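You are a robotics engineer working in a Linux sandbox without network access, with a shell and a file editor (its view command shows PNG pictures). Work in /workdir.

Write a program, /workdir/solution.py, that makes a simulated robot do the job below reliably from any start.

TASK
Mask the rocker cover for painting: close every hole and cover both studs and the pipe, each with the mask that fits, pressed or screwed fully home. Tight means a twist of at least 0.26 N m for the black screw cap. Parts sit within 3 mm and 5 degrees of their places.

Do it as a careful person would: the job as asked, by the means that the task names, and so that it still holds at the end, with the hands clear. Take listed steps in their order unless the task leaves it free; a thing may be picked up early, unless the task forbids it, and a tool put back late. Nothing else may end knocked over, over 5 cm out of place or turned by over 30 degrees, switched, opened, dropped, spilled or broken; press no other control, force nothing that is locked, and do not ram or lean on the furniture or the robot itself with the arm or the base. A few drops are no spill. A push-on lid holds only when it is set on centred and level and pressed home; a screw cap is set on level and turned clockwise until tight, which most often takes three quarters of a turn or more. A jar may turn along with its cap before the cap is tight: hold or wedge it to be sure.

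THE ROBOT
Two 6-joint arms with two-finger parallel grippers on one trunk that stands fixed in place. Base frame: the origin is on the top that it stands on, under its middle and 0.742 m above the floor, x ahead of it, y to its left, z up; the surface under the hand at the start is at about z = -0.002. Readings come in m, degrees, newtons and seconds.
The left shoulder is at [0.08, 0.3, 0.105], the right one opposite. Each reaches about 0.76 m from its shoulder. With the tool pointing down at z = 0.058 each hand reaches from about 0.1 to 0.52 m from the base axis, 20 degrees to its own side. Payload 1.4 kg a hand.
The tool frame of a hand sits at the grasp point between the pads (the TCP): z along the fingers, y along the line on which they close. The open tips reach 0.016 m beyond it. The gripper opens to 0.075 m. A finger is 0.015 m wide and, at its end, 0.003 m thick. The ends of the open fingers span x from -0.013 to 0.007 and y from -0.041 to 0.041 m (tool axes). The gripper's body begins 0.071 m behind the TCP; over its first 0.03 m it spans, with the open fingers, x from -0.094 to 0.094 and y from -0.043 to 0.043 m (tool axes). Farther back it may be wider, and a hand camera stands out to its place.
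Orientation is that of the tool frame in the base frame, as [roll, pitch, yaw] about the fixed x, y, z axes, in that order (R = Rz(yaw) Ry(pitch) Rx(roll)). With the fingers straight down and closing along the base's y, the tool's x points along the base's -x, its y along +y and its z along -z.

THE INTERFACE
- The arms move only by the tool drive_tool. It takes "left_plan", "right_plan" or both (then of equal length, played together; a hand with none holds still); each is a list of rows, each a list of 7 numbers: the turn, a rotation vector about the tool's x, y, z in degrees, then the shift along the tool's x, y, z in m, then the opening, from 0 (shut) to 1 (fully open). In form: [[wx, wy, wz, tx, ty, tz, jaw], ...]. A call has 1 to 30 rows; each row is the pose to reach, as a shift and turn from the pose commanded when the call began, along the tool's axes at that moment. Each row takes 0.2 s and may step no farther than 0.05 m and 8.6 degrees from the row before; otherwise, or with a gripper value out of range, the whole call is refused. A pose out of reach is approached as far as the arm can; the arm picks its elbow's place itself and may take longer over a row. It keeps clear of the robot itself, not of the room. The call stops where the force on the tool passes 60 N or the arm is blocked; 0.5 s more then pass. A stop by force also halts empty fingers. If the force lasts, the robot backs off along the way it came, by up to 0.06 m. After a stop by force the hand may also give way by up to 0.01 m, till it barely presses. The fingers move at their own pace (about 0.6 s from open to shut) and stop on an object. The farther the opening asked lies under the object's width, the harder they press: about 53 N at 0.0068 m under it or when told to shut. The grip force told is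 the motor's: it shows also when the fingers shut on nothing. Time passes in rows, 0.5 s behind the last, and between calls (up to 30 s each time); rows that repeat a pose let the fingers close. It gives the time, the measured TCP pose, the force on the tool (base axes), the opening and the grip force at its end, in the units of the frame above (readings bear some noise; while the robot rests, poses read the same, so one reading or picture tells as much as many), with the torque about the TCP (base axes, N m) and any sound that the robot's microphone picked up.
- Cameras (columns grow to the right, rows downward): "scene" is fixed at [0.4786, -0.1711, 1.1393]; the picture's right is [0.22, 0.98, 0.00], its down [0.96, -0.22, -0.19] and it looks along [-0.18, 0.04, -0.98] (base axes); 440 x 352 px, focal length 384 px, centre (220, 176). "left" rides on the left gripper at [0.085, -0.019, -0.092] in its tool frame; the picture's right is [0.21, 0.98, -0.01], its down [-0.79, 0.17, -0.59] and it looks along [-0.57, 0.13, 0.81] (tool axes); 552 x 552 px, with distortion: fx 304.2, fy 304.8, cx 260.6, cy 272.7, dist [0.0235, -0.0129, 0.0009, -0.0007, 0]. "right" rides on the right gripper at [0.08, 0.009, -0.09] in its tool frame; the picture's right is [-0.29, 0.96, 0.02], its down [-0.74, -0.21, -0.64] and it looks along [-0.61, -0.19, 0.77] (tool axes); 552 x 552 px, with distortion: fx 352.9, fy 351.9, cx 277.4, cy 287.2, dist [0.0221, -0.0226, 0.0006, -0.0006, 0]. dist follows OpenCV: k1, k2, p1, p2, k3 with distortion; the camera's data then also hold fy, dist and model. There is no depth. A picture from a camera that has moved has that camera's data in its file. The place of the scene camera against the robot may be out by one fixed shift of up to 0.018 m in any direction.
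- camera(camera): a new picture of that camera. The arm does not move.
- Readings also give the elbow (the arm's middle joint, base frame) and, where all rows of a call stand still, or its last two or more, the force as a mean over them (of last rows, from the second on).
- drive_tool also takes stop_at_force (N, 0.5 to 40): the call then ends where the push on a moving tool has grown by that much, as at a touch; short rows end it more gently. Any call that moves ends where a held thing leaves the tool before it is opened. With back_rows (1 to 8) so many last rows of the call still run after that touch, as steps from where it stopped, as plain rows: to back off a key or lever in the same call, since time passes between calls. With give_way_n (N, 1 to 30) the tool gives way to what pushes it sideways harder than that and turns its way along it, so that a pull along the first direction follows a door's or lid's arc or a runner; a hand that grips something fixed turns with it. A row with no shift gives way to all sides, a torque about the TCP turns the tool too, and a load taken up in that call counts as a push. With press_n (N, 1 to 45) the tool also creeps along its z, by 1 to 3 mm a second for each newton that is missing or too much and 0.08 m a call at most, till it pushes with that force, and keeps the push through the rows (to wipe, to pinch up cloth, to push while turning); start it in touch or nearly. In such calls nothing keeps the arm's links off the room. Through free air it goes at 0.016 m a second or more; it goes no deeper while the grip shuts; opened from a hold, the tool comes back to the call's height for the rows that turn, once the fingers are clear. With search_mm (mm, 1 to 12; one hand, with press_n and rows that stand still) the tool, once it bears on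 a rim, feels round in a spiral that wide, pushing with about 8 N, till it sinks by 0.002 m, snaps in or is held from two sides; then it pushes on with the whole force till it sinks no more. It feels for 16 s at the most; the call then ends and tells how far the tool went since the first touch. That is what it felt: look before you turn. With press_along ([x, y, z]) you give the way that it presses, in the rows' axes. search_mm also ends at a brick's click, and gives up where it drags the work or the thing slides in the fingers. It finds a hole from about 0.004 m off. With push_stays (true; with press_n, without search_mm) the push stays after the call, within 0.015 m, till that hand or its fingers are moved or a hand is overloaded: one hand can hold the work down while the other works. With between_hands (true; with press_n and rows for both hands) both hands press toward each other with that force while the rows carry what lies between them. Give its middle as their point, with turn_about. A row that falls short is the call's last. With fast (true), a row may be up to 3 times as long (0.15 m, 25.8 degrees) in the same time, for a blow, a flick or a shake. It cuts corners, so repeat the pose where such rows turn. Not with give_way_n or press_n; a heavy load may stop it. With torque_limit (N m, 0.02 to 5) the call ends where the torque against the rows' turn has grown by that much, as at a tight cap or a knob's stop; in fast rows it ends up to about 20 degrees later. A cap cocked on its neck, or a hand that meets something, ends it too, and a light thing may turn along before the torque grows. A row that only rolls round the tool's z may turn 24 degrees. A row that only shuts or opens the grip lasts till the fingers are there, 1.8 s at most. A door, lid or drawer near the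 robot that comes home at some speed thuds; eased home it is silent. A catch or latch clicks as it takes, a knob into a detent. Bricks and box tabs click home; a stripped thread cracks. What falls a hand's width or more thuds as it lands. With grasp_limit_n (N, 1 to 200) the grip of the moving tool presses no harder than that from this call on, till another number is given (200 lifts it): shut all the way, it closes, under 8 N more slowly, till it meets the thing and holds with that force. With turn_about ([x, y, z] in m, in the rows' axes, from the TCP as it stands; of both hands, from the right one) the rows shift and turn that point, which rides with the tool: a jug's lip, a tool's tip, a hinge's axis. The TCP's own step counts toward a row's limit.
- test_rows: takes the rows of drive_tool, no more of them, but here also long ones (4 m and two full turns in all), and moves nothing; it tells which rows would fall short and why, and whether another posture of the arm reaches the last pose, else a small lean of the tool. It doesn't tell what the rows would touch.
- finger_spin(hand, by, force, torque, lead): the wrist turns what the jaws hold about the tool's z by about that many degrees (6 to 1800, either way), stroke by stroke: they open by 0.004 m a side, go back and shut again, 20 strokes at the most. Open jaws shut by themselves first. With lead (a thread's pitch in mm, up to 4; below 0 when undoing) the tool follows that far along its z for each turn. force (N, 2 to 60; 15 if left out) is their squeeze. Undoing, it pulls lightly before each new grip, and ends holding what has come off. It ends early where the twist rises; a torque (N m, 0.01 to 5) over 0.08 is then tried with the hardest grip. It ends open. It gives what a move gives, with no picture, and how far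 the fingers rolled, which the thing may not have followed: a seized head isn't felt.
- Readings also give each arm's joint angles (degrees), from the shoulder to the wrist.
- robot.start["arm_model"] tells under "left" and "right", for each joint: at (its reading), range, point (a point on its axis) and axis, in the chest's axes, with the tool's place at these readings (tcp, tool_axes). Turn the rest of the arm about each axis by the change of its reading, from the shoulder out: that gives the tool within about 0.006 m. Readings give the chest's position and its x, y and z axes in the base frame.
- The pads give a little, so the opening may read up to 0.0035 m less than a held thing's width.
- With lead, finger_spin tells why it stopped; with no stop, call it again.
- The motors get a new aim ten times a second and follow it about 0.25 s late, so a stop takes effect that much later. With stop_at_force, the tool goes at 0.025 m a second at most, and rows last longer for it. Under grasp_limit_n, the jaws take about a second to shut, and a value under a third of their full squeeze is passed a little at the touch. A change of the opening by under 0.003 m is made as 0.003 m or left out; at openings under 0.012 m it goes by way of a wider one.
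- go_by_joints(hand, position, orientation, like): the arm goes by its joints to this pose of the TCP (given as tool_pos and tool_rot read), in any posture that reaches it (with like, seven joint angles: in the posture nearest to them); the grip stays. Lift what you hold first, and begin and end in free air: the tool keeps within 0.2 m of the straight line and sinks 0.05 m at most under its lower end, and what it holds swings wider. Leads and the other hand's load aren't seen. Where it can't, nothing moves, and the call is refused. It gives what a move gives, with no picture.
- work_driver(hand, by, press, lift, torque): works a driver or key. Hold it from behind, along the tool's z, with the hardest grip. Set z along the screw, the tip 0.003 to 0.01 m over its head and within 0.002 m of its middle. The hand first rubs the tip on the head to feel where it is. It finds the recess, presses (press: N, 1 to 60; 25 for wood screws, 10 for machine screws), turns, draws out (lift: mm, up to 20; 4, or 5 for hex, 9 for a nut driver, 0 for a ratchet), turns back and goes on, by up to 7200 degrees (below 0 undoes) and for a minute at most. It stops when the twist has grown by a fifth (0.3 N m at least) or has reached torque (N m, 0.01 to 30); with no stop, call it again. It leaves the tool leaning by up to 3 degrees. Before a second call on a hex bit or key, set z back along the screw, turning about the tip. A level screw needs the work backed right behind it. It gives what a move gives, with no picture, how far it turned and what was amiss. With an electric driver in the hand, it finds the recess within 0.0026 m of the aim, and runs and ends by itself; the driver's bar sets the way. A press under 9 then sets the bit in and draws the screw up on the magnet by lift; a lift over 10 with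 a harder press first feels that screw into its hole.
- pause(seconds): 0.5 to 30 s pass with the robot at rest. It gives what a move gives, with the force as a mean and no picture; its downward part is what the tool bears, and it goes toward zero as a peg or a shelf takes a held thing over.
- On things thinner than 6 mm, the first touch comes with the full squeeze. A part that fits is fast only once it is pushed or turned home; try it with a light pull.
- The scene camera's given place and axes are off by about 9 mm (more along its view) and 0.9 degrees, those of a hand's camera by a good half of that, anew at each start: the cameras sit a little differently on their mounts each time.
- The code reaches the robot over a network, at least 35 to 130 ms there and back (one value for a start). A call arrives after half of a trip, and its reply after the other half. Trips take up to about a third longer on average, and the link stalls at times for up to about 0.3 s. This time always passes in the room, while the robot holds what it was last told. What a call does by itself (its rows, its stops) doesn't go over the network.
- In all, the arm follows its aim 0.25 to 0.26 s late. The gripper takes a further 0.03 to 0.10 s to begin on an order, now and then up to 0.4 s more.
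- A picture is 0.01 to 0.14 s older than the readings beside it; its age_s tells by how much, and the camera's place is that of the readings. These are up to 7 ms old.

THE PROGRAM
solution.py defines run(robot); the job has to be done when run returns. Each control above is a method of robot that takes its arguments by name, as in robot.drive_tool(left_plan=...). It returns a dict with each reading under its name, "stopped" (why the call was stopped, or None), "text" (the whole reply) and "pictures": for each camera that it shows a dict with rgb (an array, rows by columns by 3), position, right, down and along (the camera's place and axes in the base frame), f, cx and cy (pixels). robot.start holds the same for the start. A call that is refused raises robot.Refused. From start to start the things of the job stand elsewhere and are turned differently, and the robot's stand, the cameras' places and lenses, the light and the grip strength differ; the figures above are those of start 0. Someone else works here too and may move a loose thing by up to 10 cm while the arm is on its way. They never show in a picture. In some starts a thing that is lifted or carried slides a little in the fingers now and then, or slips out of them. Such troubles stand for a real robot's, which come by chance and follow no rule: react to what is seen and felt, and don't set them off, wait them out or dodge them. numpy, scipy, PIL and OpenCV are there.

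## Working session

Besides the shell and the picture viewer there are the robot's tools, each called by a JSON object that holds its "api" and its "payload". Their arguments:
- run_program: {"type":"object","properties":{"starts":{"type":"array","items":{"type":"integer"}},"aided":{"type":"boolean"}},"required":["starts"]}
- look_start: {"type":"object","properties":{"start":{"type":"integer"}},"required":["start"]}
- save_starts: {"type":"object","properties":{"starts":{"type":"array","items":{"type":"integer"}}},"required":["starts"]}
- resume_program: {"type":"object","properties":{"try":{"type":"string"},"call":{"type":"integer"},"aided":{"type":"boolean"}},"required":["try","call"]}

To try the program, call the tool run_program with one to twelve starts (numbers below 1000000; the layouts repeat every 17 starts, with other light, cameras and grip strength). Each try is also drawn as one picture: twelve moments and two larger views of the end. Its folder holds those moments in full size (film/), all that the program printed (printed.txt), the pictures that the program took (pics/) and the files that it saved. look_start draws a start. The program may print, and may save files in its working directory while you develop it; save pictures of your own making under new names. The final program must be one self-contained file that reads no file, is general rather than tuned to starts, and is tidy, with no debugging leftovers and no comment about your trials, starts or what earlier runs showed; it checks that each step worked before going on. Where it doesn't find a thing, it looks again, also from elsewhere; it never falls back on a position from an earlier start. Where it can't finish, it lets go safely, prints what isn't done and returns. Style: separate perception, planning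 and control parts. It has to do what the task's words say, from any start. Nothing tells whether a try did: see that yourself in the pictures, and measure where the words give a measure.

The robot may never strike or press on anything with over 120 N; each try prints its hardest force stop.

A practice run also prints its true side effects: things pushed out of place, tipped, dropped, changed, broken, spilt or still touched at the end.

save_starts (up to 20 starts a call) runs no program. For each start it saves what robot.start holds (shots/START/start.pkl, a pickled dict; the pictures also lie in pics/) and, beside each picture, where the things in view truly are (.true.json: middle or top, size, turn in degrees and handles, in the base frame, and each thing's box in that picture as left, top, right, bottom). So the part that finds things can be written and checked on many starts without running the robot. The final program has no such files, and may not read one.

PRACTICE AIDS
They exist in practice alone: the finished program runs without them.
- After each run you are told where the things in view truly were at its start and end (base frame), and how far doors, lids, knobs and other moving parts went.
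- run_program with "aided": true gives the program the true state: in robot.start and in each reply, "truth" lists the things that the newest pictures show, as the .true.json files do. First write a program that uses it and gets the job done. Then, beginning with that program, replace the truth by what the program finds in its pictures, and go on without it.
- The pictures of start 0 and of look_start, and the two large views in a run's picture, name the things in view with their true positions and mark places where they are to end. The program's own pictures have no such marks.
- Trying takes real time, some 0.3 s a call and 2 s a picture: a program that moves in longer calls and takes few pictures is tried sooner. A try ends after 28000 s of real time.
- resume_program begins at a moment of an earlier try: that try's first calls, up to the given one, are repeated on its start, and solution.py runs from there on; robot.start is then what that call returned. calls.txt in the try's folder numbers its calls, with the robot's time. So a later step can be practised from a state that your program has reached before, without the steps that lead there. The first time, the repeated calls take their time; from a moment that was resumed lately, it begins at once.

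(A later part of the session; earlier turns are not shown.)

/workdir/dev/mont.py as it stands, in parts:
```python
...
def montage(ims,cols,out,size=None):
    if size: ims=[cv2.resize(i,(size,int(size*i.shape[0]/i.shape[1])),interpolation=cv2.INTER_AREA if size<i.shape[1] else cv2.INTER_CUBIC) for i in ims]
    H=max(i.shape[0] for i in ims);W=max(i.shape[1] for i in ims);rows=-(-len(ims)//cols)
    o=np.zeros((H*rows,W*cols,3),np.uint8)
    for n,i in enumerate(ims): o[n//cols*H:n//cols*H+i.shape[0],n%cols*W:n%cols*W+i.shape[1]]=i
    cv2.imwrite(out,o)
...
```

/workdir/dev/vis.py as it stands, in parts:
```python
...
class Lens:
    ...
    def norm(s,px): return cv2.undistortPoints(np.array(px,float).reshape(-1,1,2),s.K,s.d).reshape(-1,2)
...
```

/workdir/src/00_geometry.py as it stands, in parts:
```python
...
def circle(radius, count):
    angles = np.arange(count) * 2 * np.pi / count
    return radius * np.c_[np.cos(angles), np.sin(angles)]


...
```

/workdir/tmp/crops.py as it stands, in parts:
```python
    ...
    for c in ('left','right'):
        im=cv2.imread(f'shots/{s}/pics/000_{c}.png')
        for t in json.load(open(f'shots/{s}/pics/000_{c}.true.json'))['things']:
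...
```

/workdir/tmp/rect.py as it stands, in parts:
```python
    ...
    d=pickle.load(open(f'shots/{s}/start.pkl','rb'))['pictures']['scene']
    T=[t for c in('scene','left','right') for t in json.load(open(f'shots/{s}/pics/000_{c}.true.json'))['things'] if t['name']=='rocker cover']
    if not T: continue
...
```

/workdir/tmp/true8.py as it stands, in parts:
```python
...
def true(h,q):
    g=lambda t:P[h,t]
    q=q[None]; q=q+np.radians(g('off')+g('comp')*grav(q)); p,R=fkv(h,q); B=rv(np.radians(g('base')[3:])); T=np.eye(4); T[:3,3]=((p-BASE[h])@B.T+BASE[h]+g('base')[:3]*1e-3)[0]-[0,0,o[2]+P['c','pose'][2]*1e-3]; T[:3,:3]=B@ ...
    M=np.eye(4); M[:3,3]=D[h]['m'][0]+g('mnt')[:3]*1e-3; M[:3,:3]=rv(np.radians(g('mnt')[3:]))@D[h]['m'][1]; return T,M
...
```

View /workdir/tmp/a.png

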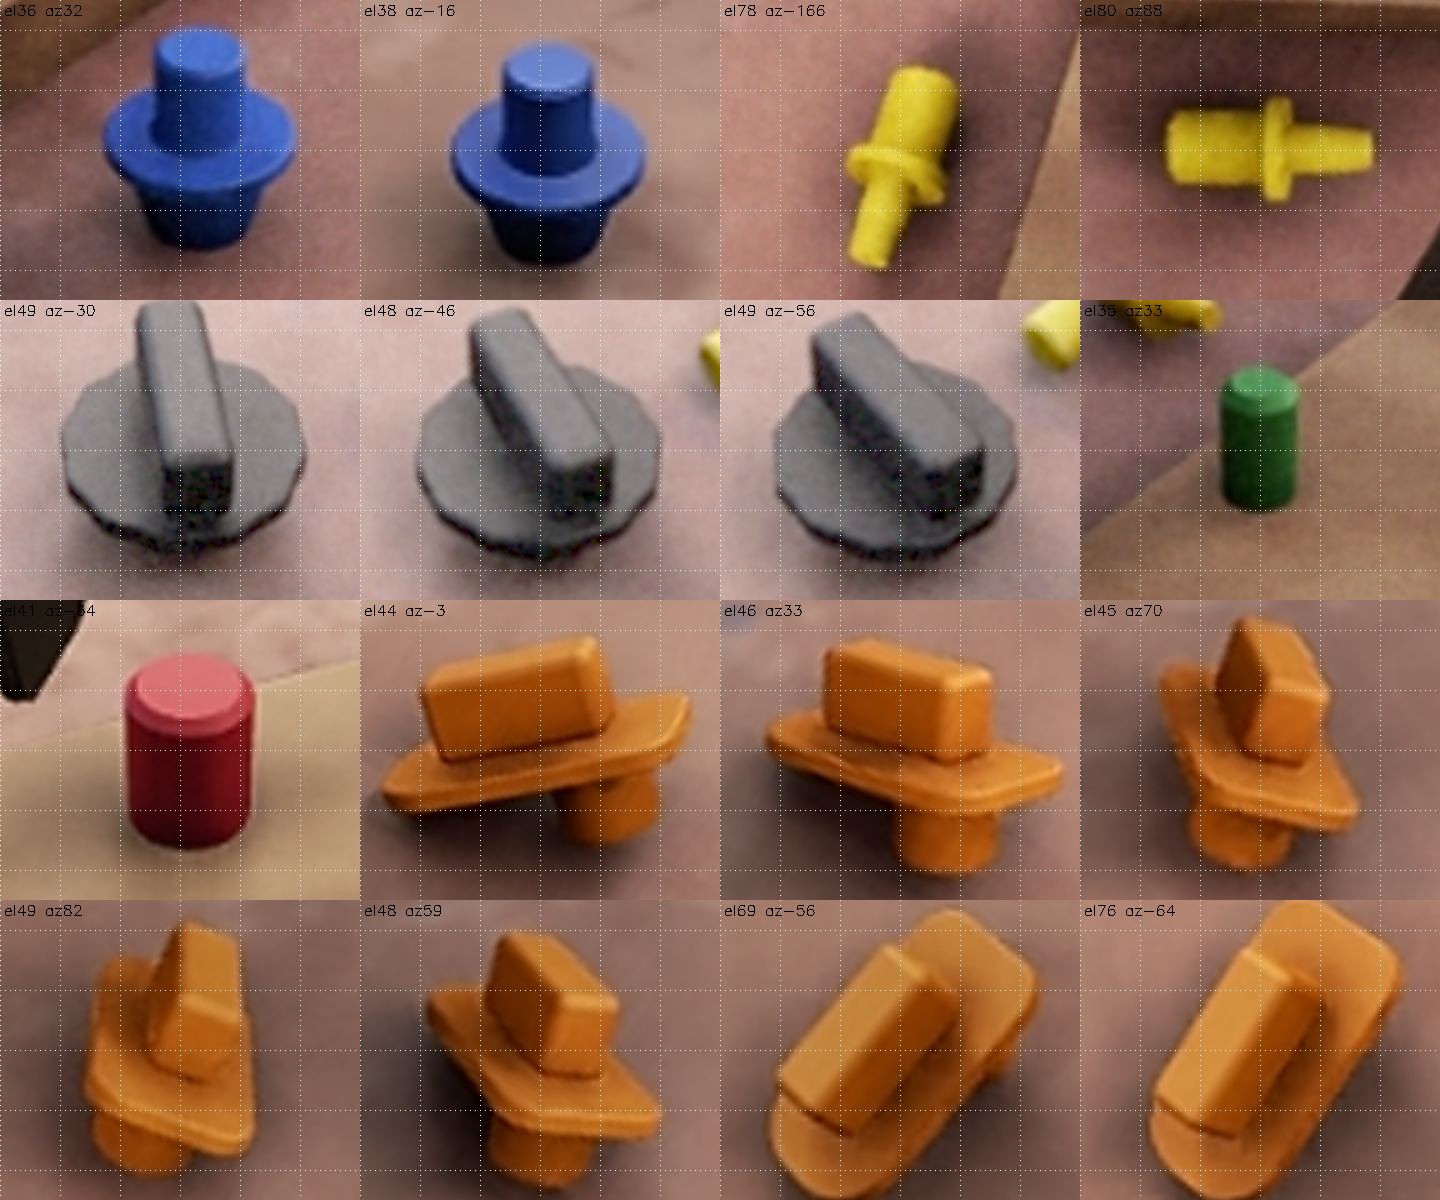

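{"api": "save_starts", "payload": {"starts": [20,21,22,23,24,25,26,27,28,29,30,31,32,33,34,35,36,37,38,39]}}

```text
shots/20: start.pkl, pics/000_scene.true.json, pics/000_right.true.json, pics/000_left.true.json
shots/21: start.pkl, pics/000_scene.true.json, pics/000_right.true.json, pics/000_left.true.json
shots/22: start.pkl, pics/000_scene.true.json, pics/000_right.true.json, pics/000_left.true.json
shots/23: start.pkl, pics/000_scene.true.json, pics/000_right.true.json, pics/000_left.true.json
shots/24: start.pkl, pics/000_scene.true.json, pics/000_right.true.json, pics/000_left.true.json
shots/25: start.pkl, pics/000_scene.true.json, pics/000_right.true.json, pics/000_left.true.json
shots/26: start.pkl, pics/000_scene.true.json, pics/000_right.true.json, pics/000_left.true.json
shots/27: start.pkl, pics/000_scene.true.json, pics/000_right.true.json, pics/000_left.true.json
shots/28: start.pkl, pics/000_scene.true.json, pics/000_right.true.json, pics/000_left.true.json
shots/29: start.pkl, pics/000_scene.true.json, pics/000_right.true.json, pics/000_left.true.json
shots/30: start.pkl, pics/000_scene.true.json, pics/000_right.true.json, pics/000_left.true.json
shots/31: start.pkl, pics/000_scene.true.json, pics/000_right.true.json, pics/000_left.true.json
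shots/32: start.pkl, pics/000_scene.true.json, pics/000_right.true.json, pics/000_left.true.json
shots/33: start.pkl, pics/000_scene.true.json, pics/000_right.true.json, pics/000_left.true.json
shots/34: start.pkl, pics/000_scene.true.json, pics/000_right.true.json, pics/000_left.true.json
shots/35: start.pkl, pics/000_scene.true.json, pics/000_right.true.json, pics/000_left.true.json
shots/36: start.pkl, pics/000_scene.true.json, pics/000_right.true.json, pics/000_left.true.json
shots/37: start.pkl, pics/000_scene.true.json, pics/000_right.true.json, pics/000_left.true.json
shots/38: start.pkl, pics/000_scene.true.json, pics/000_right.true.json, pics/000_left.true.json
shots/39: start.pkl, pics/000_scene.true.json, pics/000_right.true.json, pics/000_left.true.json
```

{"api": "save_starts", "payload": {"starts": [40,41,42,43,44,45,46,47,48,49,50,51,52,53,54,55,56,57,58,59]}}

```text
shots/40: start.pkl, pics/000_scene.true.json, pics/000_right.true.json, pics/000_left.true.json
shots/41: start.pkl, pics/000_scene.true.json, pics/000_right.true.json, pics/000_left.true.json
shots/42: start.pkl, pics/000_scene.true.json, pics/000_right.true.json, pics/000_left.true.json
shots/43: start.pkl, pics/000_scene.true.json, pics/000_right.true.json, pics/000_left.true.json
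shots/44: start.pkl, pics/000_scene.true.json, pics/000_right.true.json, pics/000_left.true.json
shots/45: start.pkl, pics/000_scene.true.json, pics/000_right.true.json, pics/000_left.true.json
shots/46: start.pkl, pics/000_scene.true.json, pics/000_right.true.json, pics/000_left.true.json
shots/47: start.pkl, pics/000_scene.true.json, pics/000_right.true.json, pics/000_left.true.json
shots/48: start.pkl, pics/000_scene.true.json, pics/000_right.true.json, pics/000_left.true.json
shots/49: start.pkl, pics/000_scene.true.json, pics/000_right.true.json, pics/000_left.true.json
shots/50: start.pkl, pics/000_scene.true.json, pics/000_right.true.json, pics/000_left.true.json
shots/51: start.pkl, pics/000_scene.true.json, pics/000_right.true.json, pics/000_left.true.json
shots/52: start.pkl, pics/000_scene.true.json, pics/000_right.true.json, pics/000_left.true.json
shots/53: start.pkl, pics/000_scene.true.json, pics/000_right.true.json, pics/000_left.true.json
shots/54: start.pkl, pics/000_scene.true.json, pics/000_right.true.json, pics/000_left.true.json
shots/55: start.pkl, pics/000_scene.true.json, pics/000_right.true.json, pics/000_left.true.json
shots/56: start.pkl, pics/000_scene.true.json, pics/000_right.true.json, pics/000_left.true.json
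shots/57: start.pkl, pics/000_scene.true.json, pics/000_right.true.json, pics/000_left.true.json
shots/58: start.pkl, pics/000_scene.true.json, pics/000_right.true.json, pics/000_left.true.json
shots/59: start.pkl, pics/000_scene.true.json, pics/000_right.true.json, pics/000_left.true.json
```

{"api": "save_starts", "payload": {"starts": [60,61,62,63,64,65,66,67,68,69,70,71,72,73,74,75,76,77,78,79]}}

```text
shots/60: start.pkl, pics/000_scene.true.json, pics/000_right.true.json, pics/000_left.true.json
shots/61: start.pkl, pics/000_scene.true.json, pics/000_right.true.json, pics/000_left.true.json
shots/62: start.pkl, pics/000_scene.true.json, pics/000_right.true.json, pics/000_left.true.json
shots/63: start.pkl, pics/000_scene.true.json, pics/000_right.true.json, pics/000_left.true.json
shots/64: start.pkl, pics/000_scene.true.json, pics/000_right.true.json, pics/000_left.true.json
shots/65: start.pkl, pics/000_scene.true.json, pics/000_right.true.json, pics/000_left.true.json
shots/66: start.pkl, pics/000_scene.true.json, pics/000_right.true.json, pics/000_left.true.json
shots/67: start.pkl, pics/000_scene.true.json, pics/000_right.true.json, pics/000_left.true.json
shots/68: start.pkl, pics/000_scene.true.json, pics/000_right.true.json, pics/000_left.true.json
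shots/69: start.pkl, pics/000_scene.true.json, pics/000_right.true.json, pics/000_left.true.json
shots/70: start.pkl, pics/000_scene.true.json, pics/000_right.true.json, pics/000_left.true.json
shots/71: start.pkl, pics/000_scene.true.json, pics/000_right.true.json, pics/000_left.true.json
shots/72: start.pkl, pics/000_scene.true.json, pics/000_right.true.json, pics/000_left.true.json
shots/73: start.pkl, pics/000_scene.true.json, pics/000_right.true.json, pics/000_left.true.json
shots/74: start.pkl, pics/000_scene.true.json, pics/000_right.true.json, pics/000_left.true.json
shots/75: start.pkl, pics/000_scene.true.json, pics/000_right.true.json, pics/000_left.true.json
shots/76: start.pkl, pics/000_scene.true.json, pics/000_right.true.json, pics/000_left.true.json
shots/77: start.pkl, pics/000_scene.true.json, pics/000_right.true.json, pics/000_left.true.json
shots/78: start.pkl, pics/000_scene.true.json, pics/000_right.true.json, pics/000_left.true.json
shots/79: start.pkl, pics/000_scene.true.json, pics/000_right.true.json, pics/000_left.true.json
```

```bash
cd /workdir; cat > tmp/a.py <<'E'
import sys,json; sys.path.insert(0,'dev')
from vis import *; from mont import montage
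names=['blue','green','red','orange','yellow','black']; C={'blue':(255,0,0),'green':(0,160,0),'red':(0,0,255),'orange':(0,130,255),'yellow':(0,210,210),'black':(0,0,0),'bg':(170,170,170)}
out=[np.full((500,720,3),255,'u1') for _ in range(2)]; sheet=[]; REL={n:[] for n in names}; tilts={n:set() for n in names}
for s in range(80):
    row=[]
    for c in ('scene','left','right'):
        im=cv2.imread(f'shots/{s}/pics/000_{c}.png'); f=im.astype('f')+8; ch=np.log(f)-np.log(f).mean(2,keepdims=True); seen=set()
        for t in json.load(open(f'shots/{s}/pics/000_{c}.true.json'))['things']:
            n=t['name'].split()[0]
            if n not in names or 'box' not in t: continue
            tilts[n].add(t['tilt'])
            l,tp,r,b=t['box']
            if min(l,tp)<4 or r>im.shape[1]-4 or b>im.shape[0]-4: continue
            A=im[tp-3:b+3,l-3:r+3]; K=ch[tp-3:b+3,l-3:r+3]; m=np.ones(A.shape[:2],bool); m[2:-2,2:-2]=0
            bg=np.median(A[m],0); d=np.linalg.norm(K-np.median(K[m],0),axis=2)*(np.linalg.norm(K,axis=2)>0.35) if n!='black' else -A.max(2).astype('f'); fg=np.median(A[d>=np.percentile(d,90)],0)
            REL[n].append(fg.max()/bg.max())
            for col,nn in((bg,'bg'),(fg,n)):
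                h,sat,v=cv2.cvtColor(np.array([[col]],'f')/255,cv2.COLOR_BGR2HSV)[0,0]; h=(h+40)%360; x=h*4 if h<120 else 480+(h-120)
                cv2.circle(out[c!='scene'],(int(x),int(499-sat*490)),2,C[nn],-1)
for o in out:
    for h in range(-40,81,20): cv2.putText(o,str(h),((h+40)*4,495),0,.4,(0,0,0)); o[::4,(h+40)*4]=0
    for sat in(.2,.4,.6,.8): o[int(499-sat*490),::4]=0
montage(out,2,'tmp/a.png'); print(tilts)
for n in names: print(n,np.percentile(REL[n],[1,10,50,90,99]).round(2))
montage([cv2.imread(f'shots/{s}/pics/000_scene.png') for s in range(20,80,2)],6,'tmp/b.png',260)
E
python3 tmp/a.py
```

```text
{'blue': {0, 67, 14, 16, 17}, 'green': {0}, 'red': {0}, 'orange': {19, 21, 30}, 'yellow': {0, 1, 2, 99, 4, 40, 41, 113, 83, 84}, 'black': {0}}
blue [0.39 0.54 1.06 1.51 2.18]
green [0.16 0.21 0.48 0.98 1.29]
red [0.43 0.5  0.93 1.39 1.85]
orange [0.6  0.77 1.25 1.71 1.97]
yellow [0.42 0.62 0.92 1.33 1.98]
black [0.01 0.03 0.14 0.29 0.33]
```

View /workdir/tmp/a.png

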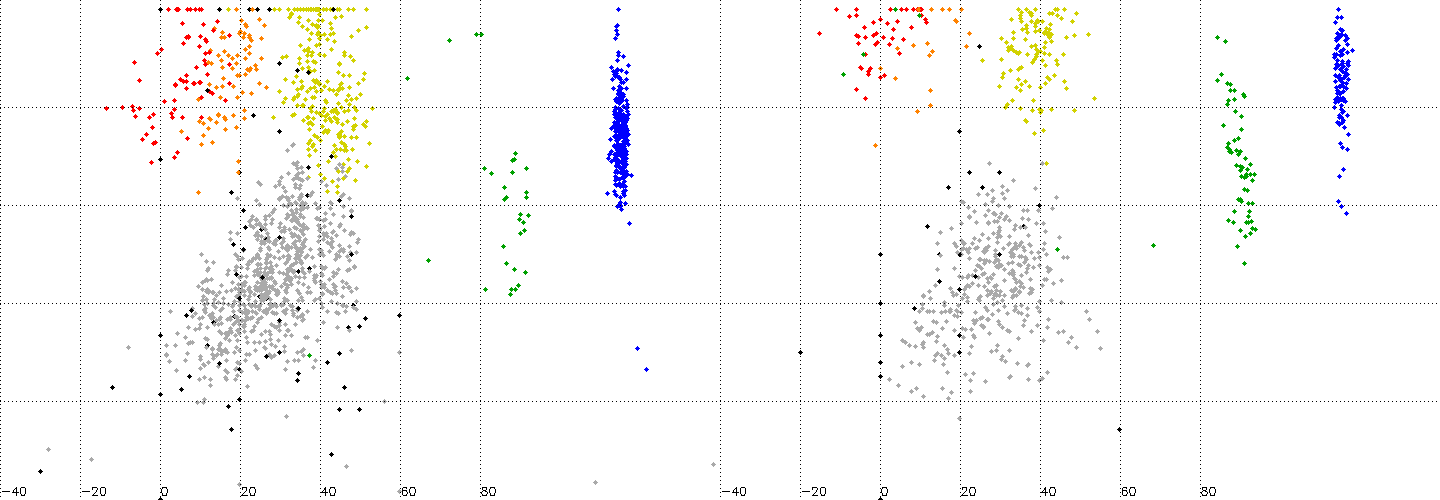

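View /workdir/tmp/b.png

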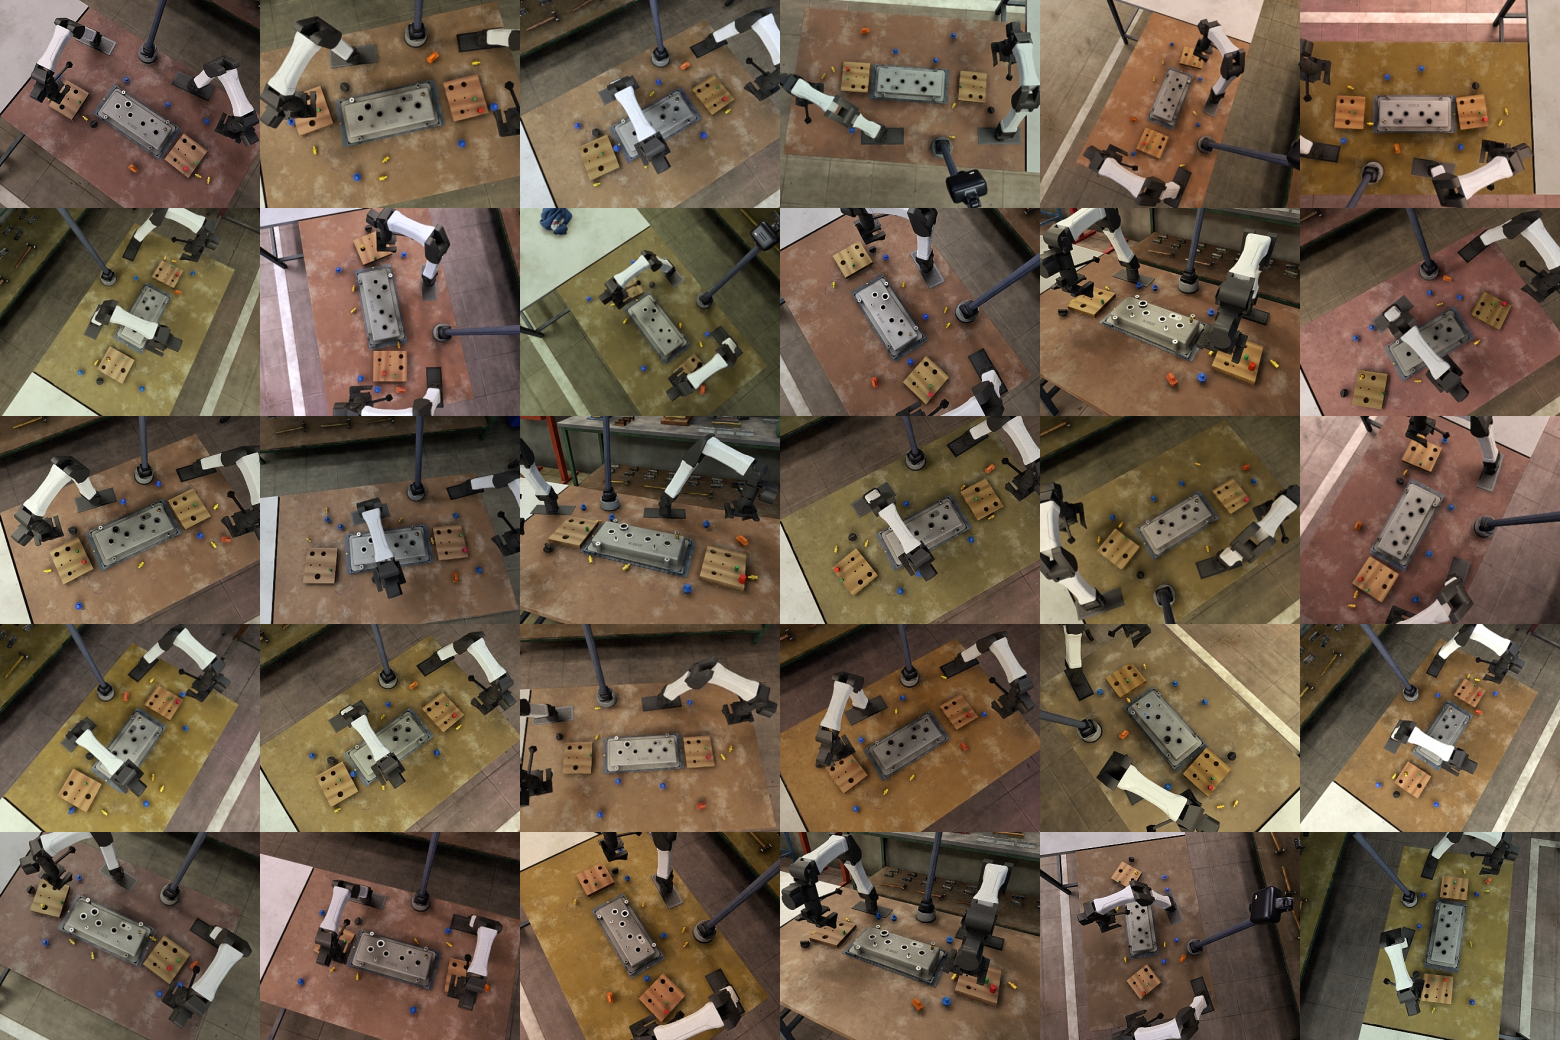

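```bash
cd /workdir; ls; ls src dev tmp runs; cat src/00_geometry.py; cat dev/build.sh
```

```text
dev
pics
runs
shots
solution.py
src
start0
tmp
dev:
__pycache__
build.sh
core.py
kin.py
mont.py
plot.py
probe.py
vis.py

runs:
002_start2
003_start0
004_start0
005_start0
005_start2
005_start3
006_start2
006_start3
007_start3
008_start3

src:
00_geometry.py

tmp:
005_start0.pkl
006_start2.pkl
006_start3.pkl
H.npy
a.png
a.py
b.png
ba.pkl
ba.py
cal.py
cal2.py
crops.py
det.py
m0.png
m1.png
rect.py
true8.py
truth.txt
v8.pkl
"""Mask a rocker cover for painting with two soft six-joint arms.

Lengths are in metres and angles in radians. Poses are 4 x 4 matrices. The world frame lies
close to the robot's base frame, but is level and has z = 0 on the bench.
"""
import itertools
from dataclasses import dataclass, field

import cv2
import numpy as np
from scipy.spatial.transform import Rotation

MM = 0.001
DEG = np.pi / 180
UP = np.array([0.0, 0.0, 1.0])
HANDS = ("left", "right")


# ======================================================================================
# Geometry
# ======================================================================================

def shift(x=0.0, y=0.0, z=0.0):
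    """Translation; the arguments may be arrays."""
    pose = np.tile(np.eye(4), np.broadcast(x, y, z).shape + (1, 1))
    pose[..., 0, 3], pose[..., 1, 3], pose[..., 2, 3] = x, y, z
    return pose


def turn(axis, angle):
    """Rotation about "x", "y" or "z"; the angle may be an array."""
    i, j = {"x": (1, 2), "y": (2, 0), "z": (0, 1)}[axis]
    pose = np.tile(np.eye(4), np.shape(angle) + (1, 1))
    pose[..., i, i] = pose[..., j, j] = np.cos(angle)
    pose[..., j, i], pose[..., i, j] = np.sin(angle), -np.sin(angle)
    return pose


def to_pose(twist):
    """Pose from a shift and a rotation vector."""
    twist = np.array(twist, float)
    pose = shift(*np.moveaxis(twist[..., :3], -1, 0))
    rotation = Rotation.from_rotvec(twist[..., 3:].reshape(-1, 3)).as_matrix()
    pose[..., :3, :3] = rotation.reshape(twist.shape[:-1] + (3, 3))
    return pose


def to_twist(pose):
    """Shift and rotation vector of a pose."""
    rotation = Rotation.from_matrix(pose[..., :3, :3].reshape(-1, 3, 3)).as_rotvec()
    return np.concatenate([pose[..., :3, 3], rotation.reshape(pose.shape[:-2] + (3,))], -1)


def inverse(pose):
    return np.linalg.inv(pose)


def apply(pose, points):
    """Points (n x 3) moved by one pose or by each of several."""
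    return points @ np.swapaxes(pose[..., :3, :3], -1, -2) + pose[..., None, :3, 3]


def turned_about(pose, point, rotation):
    """The pose after a turn, given as a rotation vector, about a point."""
    return shift(*point) @ to_pose(np.r_[0, 0, 0, rotation]) @ shift(*-point) @ pose


def norm(vectors):
    return np.linalg.norm(vectors, axis=-1)


def unit(vectors):
    return vectors / np.maximum(norm(vectors), 1e-12)[..., None]


def angle_between(a, b):
    return np.arccos(np.clip(np.sum(unit(a) * unit(b), -1), -1, 1))


def circle(radius, count):
    angles = np.arange(count) * 2 * np.pi / count
    return radius * np.c_[np.cos(angles), np.sin(angles)]


# ======================================================================================
# The arms' nominal kinematics
# ======================================================================================

SHOULDER_OFFSET, UPPER_ARM, FOREARM, WRIST = 0.02, 0.264, 0.25224, 0.074
FOREARM_BEND = -13.76 * DEG
TCP_OFFSET = np.array([0.044, 0.0, 0.1663])
JOINT_LOW = np.array([-146, -88, 2, -88, -88, -118]) * DEG
JOINT_HIGH = np.array([146, 118, 175, 88, 88, 118]) * DEG
JOINT_STIFFNESS = np.array([80.0, 80.0, 80.0, 10.0, 10.0, 10.0])
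FULL_OPENING = 0.075


def link_frames(q):
    """Frames of shoulder, elbow, wrist pitch, wrist centre and tool, from the arm's root."""
    q = np.moveaxis(q, -1, 0)
    shoulder = turn("z", q[0]) @ shift(SHOULDER_OFFSET) @ turn("y", q[1])
    elbow = shoulder @ shift(z=UPPER_ARM) @ turn("y", q[2] + FOREARM_BEND)
    pitch = elbow @ shift(z=FOREARM) @ turn("y", q[3] - FOREARM_BEND)
    wrist = pitch @ shift(z=WRIST) @ turn("x", q[4])
    return shoulder, elbow, pitch, wrist, wrist @ turn("z", q[5]) @ shift(*TCP_OFFSET)


def forward(q):
    return link_frames(q)[-1]


def solve_joints(tool):
    """Joint angles that give these tool poses; NaN where the arm is too short."""
    wrist = tool[..., :3, 3] - tool[..., :3, :3] @ TCP_OFFSET
    yaw = np.arctan2(wrist[..., 1], wrist[..., 0])
    local = turn("z", -yaw) @ tool
    pitch = np.arctan2(local[..., 0, 2], local[..., 2, 2]) % (2 * np.pi)
    swing = -np.arcsin(np.clip(local[..., 1, 2], -1, 1))
    roll = np.arctan2(local[..., 1, 0], local[..., 1, 1])
    out = norm(wrist[..., :2]) - SHOULDER_OFFSET - WRIST * np.sin(pitch)
    up = wrist[..., 2] - WRIST * np.cos(pitch)
    cosine = (out ** 2 + up ** 2 - UPPER_ARM ** 2 - FOREARM ** 2) / (2 * UPPER_ARM * FOREARM)
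    bend = np.arccos(np.where(np.abs(cosine) < 1, cosine, np.nan))
    lift = np.arctan2(out, up) - np.arctan2(FOREARM * np.sin(bend), UPPER_ARM + FOREARM * np.cos(bend))
    elbow = bend - FOREARM_BEND
    return np.stack([yaw, lift, elbow, pitch - lift - elbow, swing, roll], -1)


def joint_room(q):
    """Angle left to the nearest joint limit or to a stretched elbow; negative if out of reach."""
    room = np.minimum(q - JOINT_LOW, JOINT_HIGH - q).min(-1)
    return np.nan_to_num(np.minimum(room, (q[..., 2] + FOREARM_BEND - 15 * DEG) / 2), nan=-1.0)


def jacobian(q, point=np.zeros(3)):
    """Motion of a point of the tool, and the tool's turn, for each joint, in the root's axes."""
    shoulder, elbow, pitch, wrist, tool = link_frames(q)
    tip = apply(tool, point[None])[0]
    axes = np.array([UP, shoulder[:3, 1], elbow[:3, 1], pitch[:3, 1], wrist[:3, 0], wrist[:3, 2]])
    origins = np.array([np.zeros(3)] + [frame[:3, 3] for frame in (shoulder, elbow, pitch, wrist, wrist)])
    return np.vstack([np.cross(axes, tip - origins).T, axes.T])


def gravity_torques(q):
    """Rough torque of the arm's own weight about each joint, in N m."""
    pitch = q[..., 1:4].sum(-1)
    wrist = (0.95 + 0.5 * np.cos(q[..., 4])) * np.sin(pitch)
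    elbow = wrist + 4.7 * np.sin(q[..., 1] + q[..., 2] + FOREARM_BEND)
    shoulder = elbow + 7.6 * np.sin(q[..., 1])
    swing = 0.5 * np.cos(pitch) * np.sin(q[..., 4])
    return np.stack([0 * pitch, shoulder, elbow, wrist, swing, 0 * pitch], -1)


#!/bin/sh
# build.sh            -> dev/core.py (for experiments)
# build.sh final      -> also solution.py
cd /workdir; cat src/*.py > dev/core.py
if [ "$1" = final ]; then cp dev/core.py solution.py; fi
```

```bash
cd /workdir; cat dev/kin.py dev/probe.py dev/vis.py dev/mont.py
```

```text
import numpy as np
from scipy.spatial.transform import Rotation as Rot

SIDE = {"left": -1.0, "right": 1.0}
BASE = {"left": np.array([0.06, 0.3, 0.105]), "right": np.array([0.06, -0.3, 0.105])}
L_OFF, L_UP, L_FORE, A_FORE, L_WRIST = 0.02, 0.264, 0.25224, np.radians(-13.76), 0.074
TCP_OFF = np.array([0.044, 0.0, 0.1663])
def rx(a): c,s=np.cos(a),np.sin(a); return np.array([[1,0,0],[0,c,-s],[0,s,c]])
def ry(a): c,s=np.cos(a),np.sin(a); return np.array([[c,0,s],[0,1,0],[-s,0,c]])
def rz(a): c,s=np.cos(a),np.sin(a); return np.array([[c,-s,0],[s,c,0],[0,0,1]])
def joints(hand, J):
    s=SIDE[hand]; return np.radians([s*J[0],J[1],J[3],J[4],s*(J[5]-90),s*J[6]])
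def fk(hand,q):
    Z=rz(q[0]); p=q[1]+q[2]+q[3]; f=q[1]+q[2]+A_FORE
    W=BASE[hand]+Z@np.array([L_OFF+L_UP*np.sin(q[1])+L_FORE*np.sin(f)+L_WRIST*np.sin(p),0,L_UP*np.cos(q[1])+L_FORE*np.cos(f)+L_WRIST*np.cos(p)])
    R=Z@ry(p)@rx(q[4])@rz(q[5])
    return W+R@TCP_OFF,R
def limits(hand):
    lo=np.radians([-148 if hand=='right' else -173,-88,2,-88,-88,-118]);hi=np.radians([173 if hand=='right' else 148,118,175,88,88,118])
    return lo,hi
def ik(hand,p,R):
    W=p-R@TCP_OFF-BASE[hand]; q1=np.arctan2(W[1],W[0]); M=rz(-q1)@R
    z=M[:,2]; pit=np.arctan2(z[0],z[2])%(2*np.pi); q5=-np.arcsin(np.clip(z[1],-1,1))
    N=rx(-q5)@ry(-pit)@M; q6=np.arctan2(N[1,0],N[0,0])
    r=np.hypot(W[0],W[1])-L_OFF-L_WRIST*np.sin(pit); h=W[2]-L_WRIST*np.cos(pit)
    c=(r*r+h*h-L_UP**2-L_FORE**2)/(2*L_UP*L_FORE)
    if abs(c)>1: return None
    b=np.arccos(c); q2=np.arctan2(r,h)-np.arctan2(L_FORE*np.sin(b),L_UP+L_FORE*np.cos(b)); q3=b-A_FORE
    return np.array([q1,q2,q3,pit-q2-q3,q5,q6])
def margin(hand,q):
    if q is None: return -1
    lo,hi=limits(hand); return min((q-lo).min(),(hi-q).min())
def down(yaw=0,lean=0,roll=0):
    return rz(np.radians(yaw))@ry(np.radians(180-lean))@rz(np.radians(roll))
def pose(r,hand):
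    return np.array(r[hand+'_tool_pos']),Rot.from_euler('xyz',r[hand+'_tool_rot'],degrees=True).as_matrix()
def jac(hand,q):
    p,R=fk(hand,q); J=np.zeros((6,6))
    for i in range(6):
        a,B=fk(hand,q+np.eye(6)[i]*1e-6); J[:3,i]=(a-p)/1e-6; J[3:,i]=Rot.from_matrix(B@R.T).as_rotvec()/1e-6
    return J
import pickle, time, numpy as np
from kin import *
np.set_printoptions(precision=4,suppress=True,linewidth=200)
class Log:
    def __init__(s,robot):
        s.robot=robot; s.log=[('start',{},robot.start)]; s.last=robot.start; s.Refused=robot.Refused; s.start=robot.start; s.tag=None
    def __getattr__(s,n):
        f=getattr(s.robot,n)
        def g(**k):
            r=f(**k); r['tag']=s.tag; s.log.append((n,k,r))
            if 'left_tool_pos' in r: s.last=r
            return r
        return g
    def save(s):
        pickle.dump(s.log,open('log.pkl','wb'))
class Arm:
    def __init__(s,L,hand):
        s.L=L;s.h=hand;s.p,s.R=pose(L.last,hand);s.jaw=1.0
    def meas(s): return pose(s.L.last,s.h)
    def go(s,p,R):
        r=s.L.go_by_joints(hand=s.h,position=[float(a) for a in p],orientation=[float(a) for a in Rot.from_matrix(R).as_euler('xyz',degrees=True)])
        s.p,s.R=np.array(p,float),R; return r
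    def rows(s,poses,**k):
        rows=[[*map(float,np.degrees(Rot.from_matrix(s.R.T@R).as_rotvec())),*map(float,s.R.T@(p-s.p)),float(s.jaw)] for p,R in poses]
        r=s.L.drive_tool(**{s.h+'_plan':rows},**k); s.p,s.R=poses[-1]; return r
    def line(s,p=None,R=None,jaw=None,step=0.04,astep=8,hold=0,**k):
        p=s.p if p is None else np.array(p,float); R=s.R if R is None else R
        if jaw is not None: s.jaw=jaw
        w=Rot.from_matrix(s.R.T@R).as_rotvec(); n=int(max(1,np.ceil(np.linalg.norm(p-s.p)/step),np.ceil(np.degrees(np.linalg.norm(w))/astep)))
        P=[(s.p+(p-s.p)*i/n,s.R@Rot.from_rotvec(w*i/n).as_matrix()) for i in range(1,n+1)]; P+=[P[-1]]*hold
        while P:
            r=s.rows(P[:30],**k); P=P[30:]
            if r['stopped']: print('STOPPED',r['stopped']); break
        return r
    def err(s):
        p,R=s.meas(); return (p-s.p)*1000,np.degrees(Rot.from_matrix(R@s.R.T).as_rotvec())
BODY=np.array([[0,0.04,0.016],[0,-0.04,0.016]]+[[x,y,-0.071] for x in(-.094,.11) for y in(-.05,.05)])
def mount(r,h):
    p,R=pose(r,h); c=r['pictures'][h]
    C=np.c_[c['right'],c['down'],c['along']]; u,_,v=np.linalg.svd(C)
    return R.T@(c['position']-p),R.T@u@v
def lookat(h,mnt,c,t,prefer=None):
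    z=np.array(t,float)-c; z/=np.linalg.norm(z); x=np.cross(z,[0.3,0.1,1]); x/=np.linalg.norm(x); C0=np.c_[x,np.cross(z,x),z]; out=[]
    for a in np.radians(np.arange(0,360,10)):
        R=C0@rz(a)@mnt[1].T; p=c-R@mnt[0]; q=ik(h,p,R)
        if margin(h,q)>0.05: out.append((margin(h,q),q))
    return [q for _,q in sorted(out,key=lambda a:-a[0])]
def lowest(h,q):
    p,R=fk(h,q); return (p+BODY@R.T)[:,2].min()
def jpath(h,q0,q1):
    n=int(np.ceil(max(np.abs(q1-q0).max()/np.radians(7),1)))
    while True:
        P=[fk(h,q0+(q1-q0)*i/n) for i in range(n+1)]
        if all(np.linalg.norm(a[0]-b[0])<0.048 and Rot.from_matrix(a[1].T@b[1]).magnitude()<np.radians(8.4) for a,b in zip(P,P[1:])): return P[1:]
        n+=1
def jmove(A,q1,hold=0):
    P=jpath(A.h,ik(A.h,A.p,A.R),q1); P+=[P[-1]]*hold
    while P:
        r=A.rows(P[:30]); P=P[30:]
        if r['stopped']: print('STOPPED',r['stopped']); break
    return r
def pathlow(h,q0,q1): return min(lowest(h,q0+(q1-q0)*t) for t in np.linspace(0,1,15))
def park(h): return np.radians([-45*SIDE[h],-20,95,70,0,0])
import cv2, numpy as np, pickle
from kin import *
from scipy.ndimage import map_coordinates
class Lens:
    def __init__(s,c):
        s.f=c['f']; s.K=np.array([[c['f'],0,c['cx']],[0,c.get('fy',c['f']),c['cy']],[0,0,1.]]); s.d=np.array(c.get('dist',np.zeros(5)),float)
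    def norm(s,px): return cv2.undistortPoints(np.array(px,float).reshape(-1,1,2),s.K,s.d).reshape(-1,2)
    def project(s,P):
        x,y=P[...,0]/P[...,2],P[...,1]/P[...,2]; r=np.minimum(x*x+y*y,2.5); k1,k2,p1,p2,k3=s.d; g=1+r*(k1+r*(k2+r*k3))
        return np.stack([(x*g+2*p1*x*y+p2*(r+2*x*x))*s.K[0,0]+s.K[0,2],(y*g+p1*(r+2*y*y)+2*p2*x*y)*s.K[1,1]+s.K[1,2]],-1)
def campose(c):
    u,_,v=np.linalg.svd(np.c_[c['right'],c['down'],c['along']]); return np.array(c['position']),u@v
def sample(im,P): return cv2.remap(im,P[...,0].astype('f'),P[...,1].astype('f'),cv2.INTER_CUBIC,borderMode=cv2.BORDER_REPLICATE)
def ell_pts(e,n):
    (x,y),(a,b),t=e; A=np.linspace(0,2*np.pi,n,endpoint=False); R=rz(np.radians(t))[:2,:2]
    N=np.c_[np.cos(A)*b,np.sin(A)*a]@R.T
    return np.c_[np.cos(A)*a/2,np.sin(A)*b/2]@R.T+[x,y],N/np.linalg.norm(N,axis=1)[:,None]
def ell_dist(e,P):
    (x,y),(a,b),t=e; U=(P-[x,y])@rz(np.radians(t))[:2,:2]/[a/2,b/2]; r=np.linalg.norm(U,axis=1)+1e-9
    return (r-1)*r/(np.linalg.norm(U/[a/2,b/2],axis=1)+1e-9)
def dark_ellipses(rgb):
    g=cv2.GaussianBlur(rgb.astype('f').mean(2),(0,0),0.7); cand=[]
    for th in (12,17,23,30,39,50,64,82,105,135,170):
        cs,_=cv2.findContours((g<th).astype('u1'),cv2.RETR_LIST,cv2.CHAIN_APPROX_NONE)
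        for c in cs:
            if len(c)<8 or len(c)>450 or cv2.contourArea(c,True)>0: continue
            e=cv2.fitEllipse(c); a,b=e[1]
            if not(a>1.5 and b<3.5*a): continue
            d=ell_dist(e,c[:,0].astype(float)).std()
            if d<0.3+0.03*a: cand.append((e[0],(a+1,b+1),e[2]))
    out=[]; T=np.arange(-3,3.01,0.5)
    for e in cand:
        for it in range(2):
            P,N=ell_pts(e,32); S=sample(g,P[:,None]+N[:,None]*T[None,:,None]); D=S[:,2:]-S[:,:-2]
            i=np.clip(D.argmax(1),1,D.shape[1]-2); k=np.arange(32); l,m,r=D[k,i-1],D[k,i],D[k,i+1]
            E=P+N*(T[i+1]+0.25*np.clip((l-r)/np.minimum(l-2*m+r,-1e-6),-2,2))[:,None]
            e=cv2.fitEllipse(E.astype('f'))
            if not e[1][0]>1.5: break
        else:
            d=ell_dist(e,E); ins=np.median(sample(g,((E-e[0])*0.4+e[0])[None])); outs=np.median(sample(g,(E+2*N)[None]))
            if d.std()<0.25+0.004*e[1][1] and np.percentile(m,10)>2 and ins<0.6*outs and E.min()>1 and (E<np.array(g.shape[::-1])-2).all():
                out.append((np.median(m)/(d.std()+0.15),e,E,d.std()))
    out.sort(key=lambda a:-a[0]); keep=[]
    for o in out:
        if all(np.hypot(*np.subtract(o[1][0],k[1][0]))>0.4*max(k[1][1][0],o[1][1][0]) for k in keep): keep.append(o)
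    return keep
def views(run):
    log=pickle.load(open(f'/workdir/runs/{run}/log.pkl','rb')); last=log[0][2]; out=[]
    for n,k,r in log[1:]:
        if 'left_tool_pos' in r: last=r
        if n=='camera': out.append(dict(cam=k['camera'],pic=r['pictures'][k['camera']],state=last,tag=r['tag'],truth=r.get('truth')))
    return log[0][2],out
def picq(pic,mnt,h):
    c,C=campose(pic); R=C@mnt[1].T; return ik(h,c-R@mnt[0],R)
def bestmount(V,h):
    P=[];Rr=[]
    for v in V:
        if v['cam']==h:
            p,R=pose(v['state'],h); c,C=campose(v['pic']); P.append(R.T@(c-p)); Rr.append(R.T@C)
    m=Rot.from_matrix(Rr).mean(); w=(m.inv()*Rot.from_matrix(Rr)).as_rotvec()
    return np.median(P,0),(m*Rot.from_rotvec(np.median(w,0))).as_matrix(),np.std(P,0)*1000,np.degrees(w.std(0))
import sys,cv2,numpy as np
def montage(ims,cols,out,size=None):
    if size: ims=[cv2.resize(i,(size,int(size*i.shape[0]/i.shape[1])),interpolation=cv2.INTER_AREA if size<i.shape[1] else cv2.INTER_CUBIC) for i in ims]
    H=max(i.shape[0] for i in ims);W=max(i.shape[1] for i in ims);rows=-(-len(ims)//cols)
    o=np.zeros((H*rows,W*cols,3),np.uint8)
    for n,i in enumerate(ims): o[n//cols*H:n//cols*H+i.shape[0],n%cols*W:n%cols*W+i.shape[1]]=i
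    cv2.imwrite(out,o)
if __name__=='__main__':
    montage([cv2.imread(f) for f in sys.argv[3:]],int(sys.argv[1]),'/workdir/tmp/a.png',int(sys.argv[2]))
```

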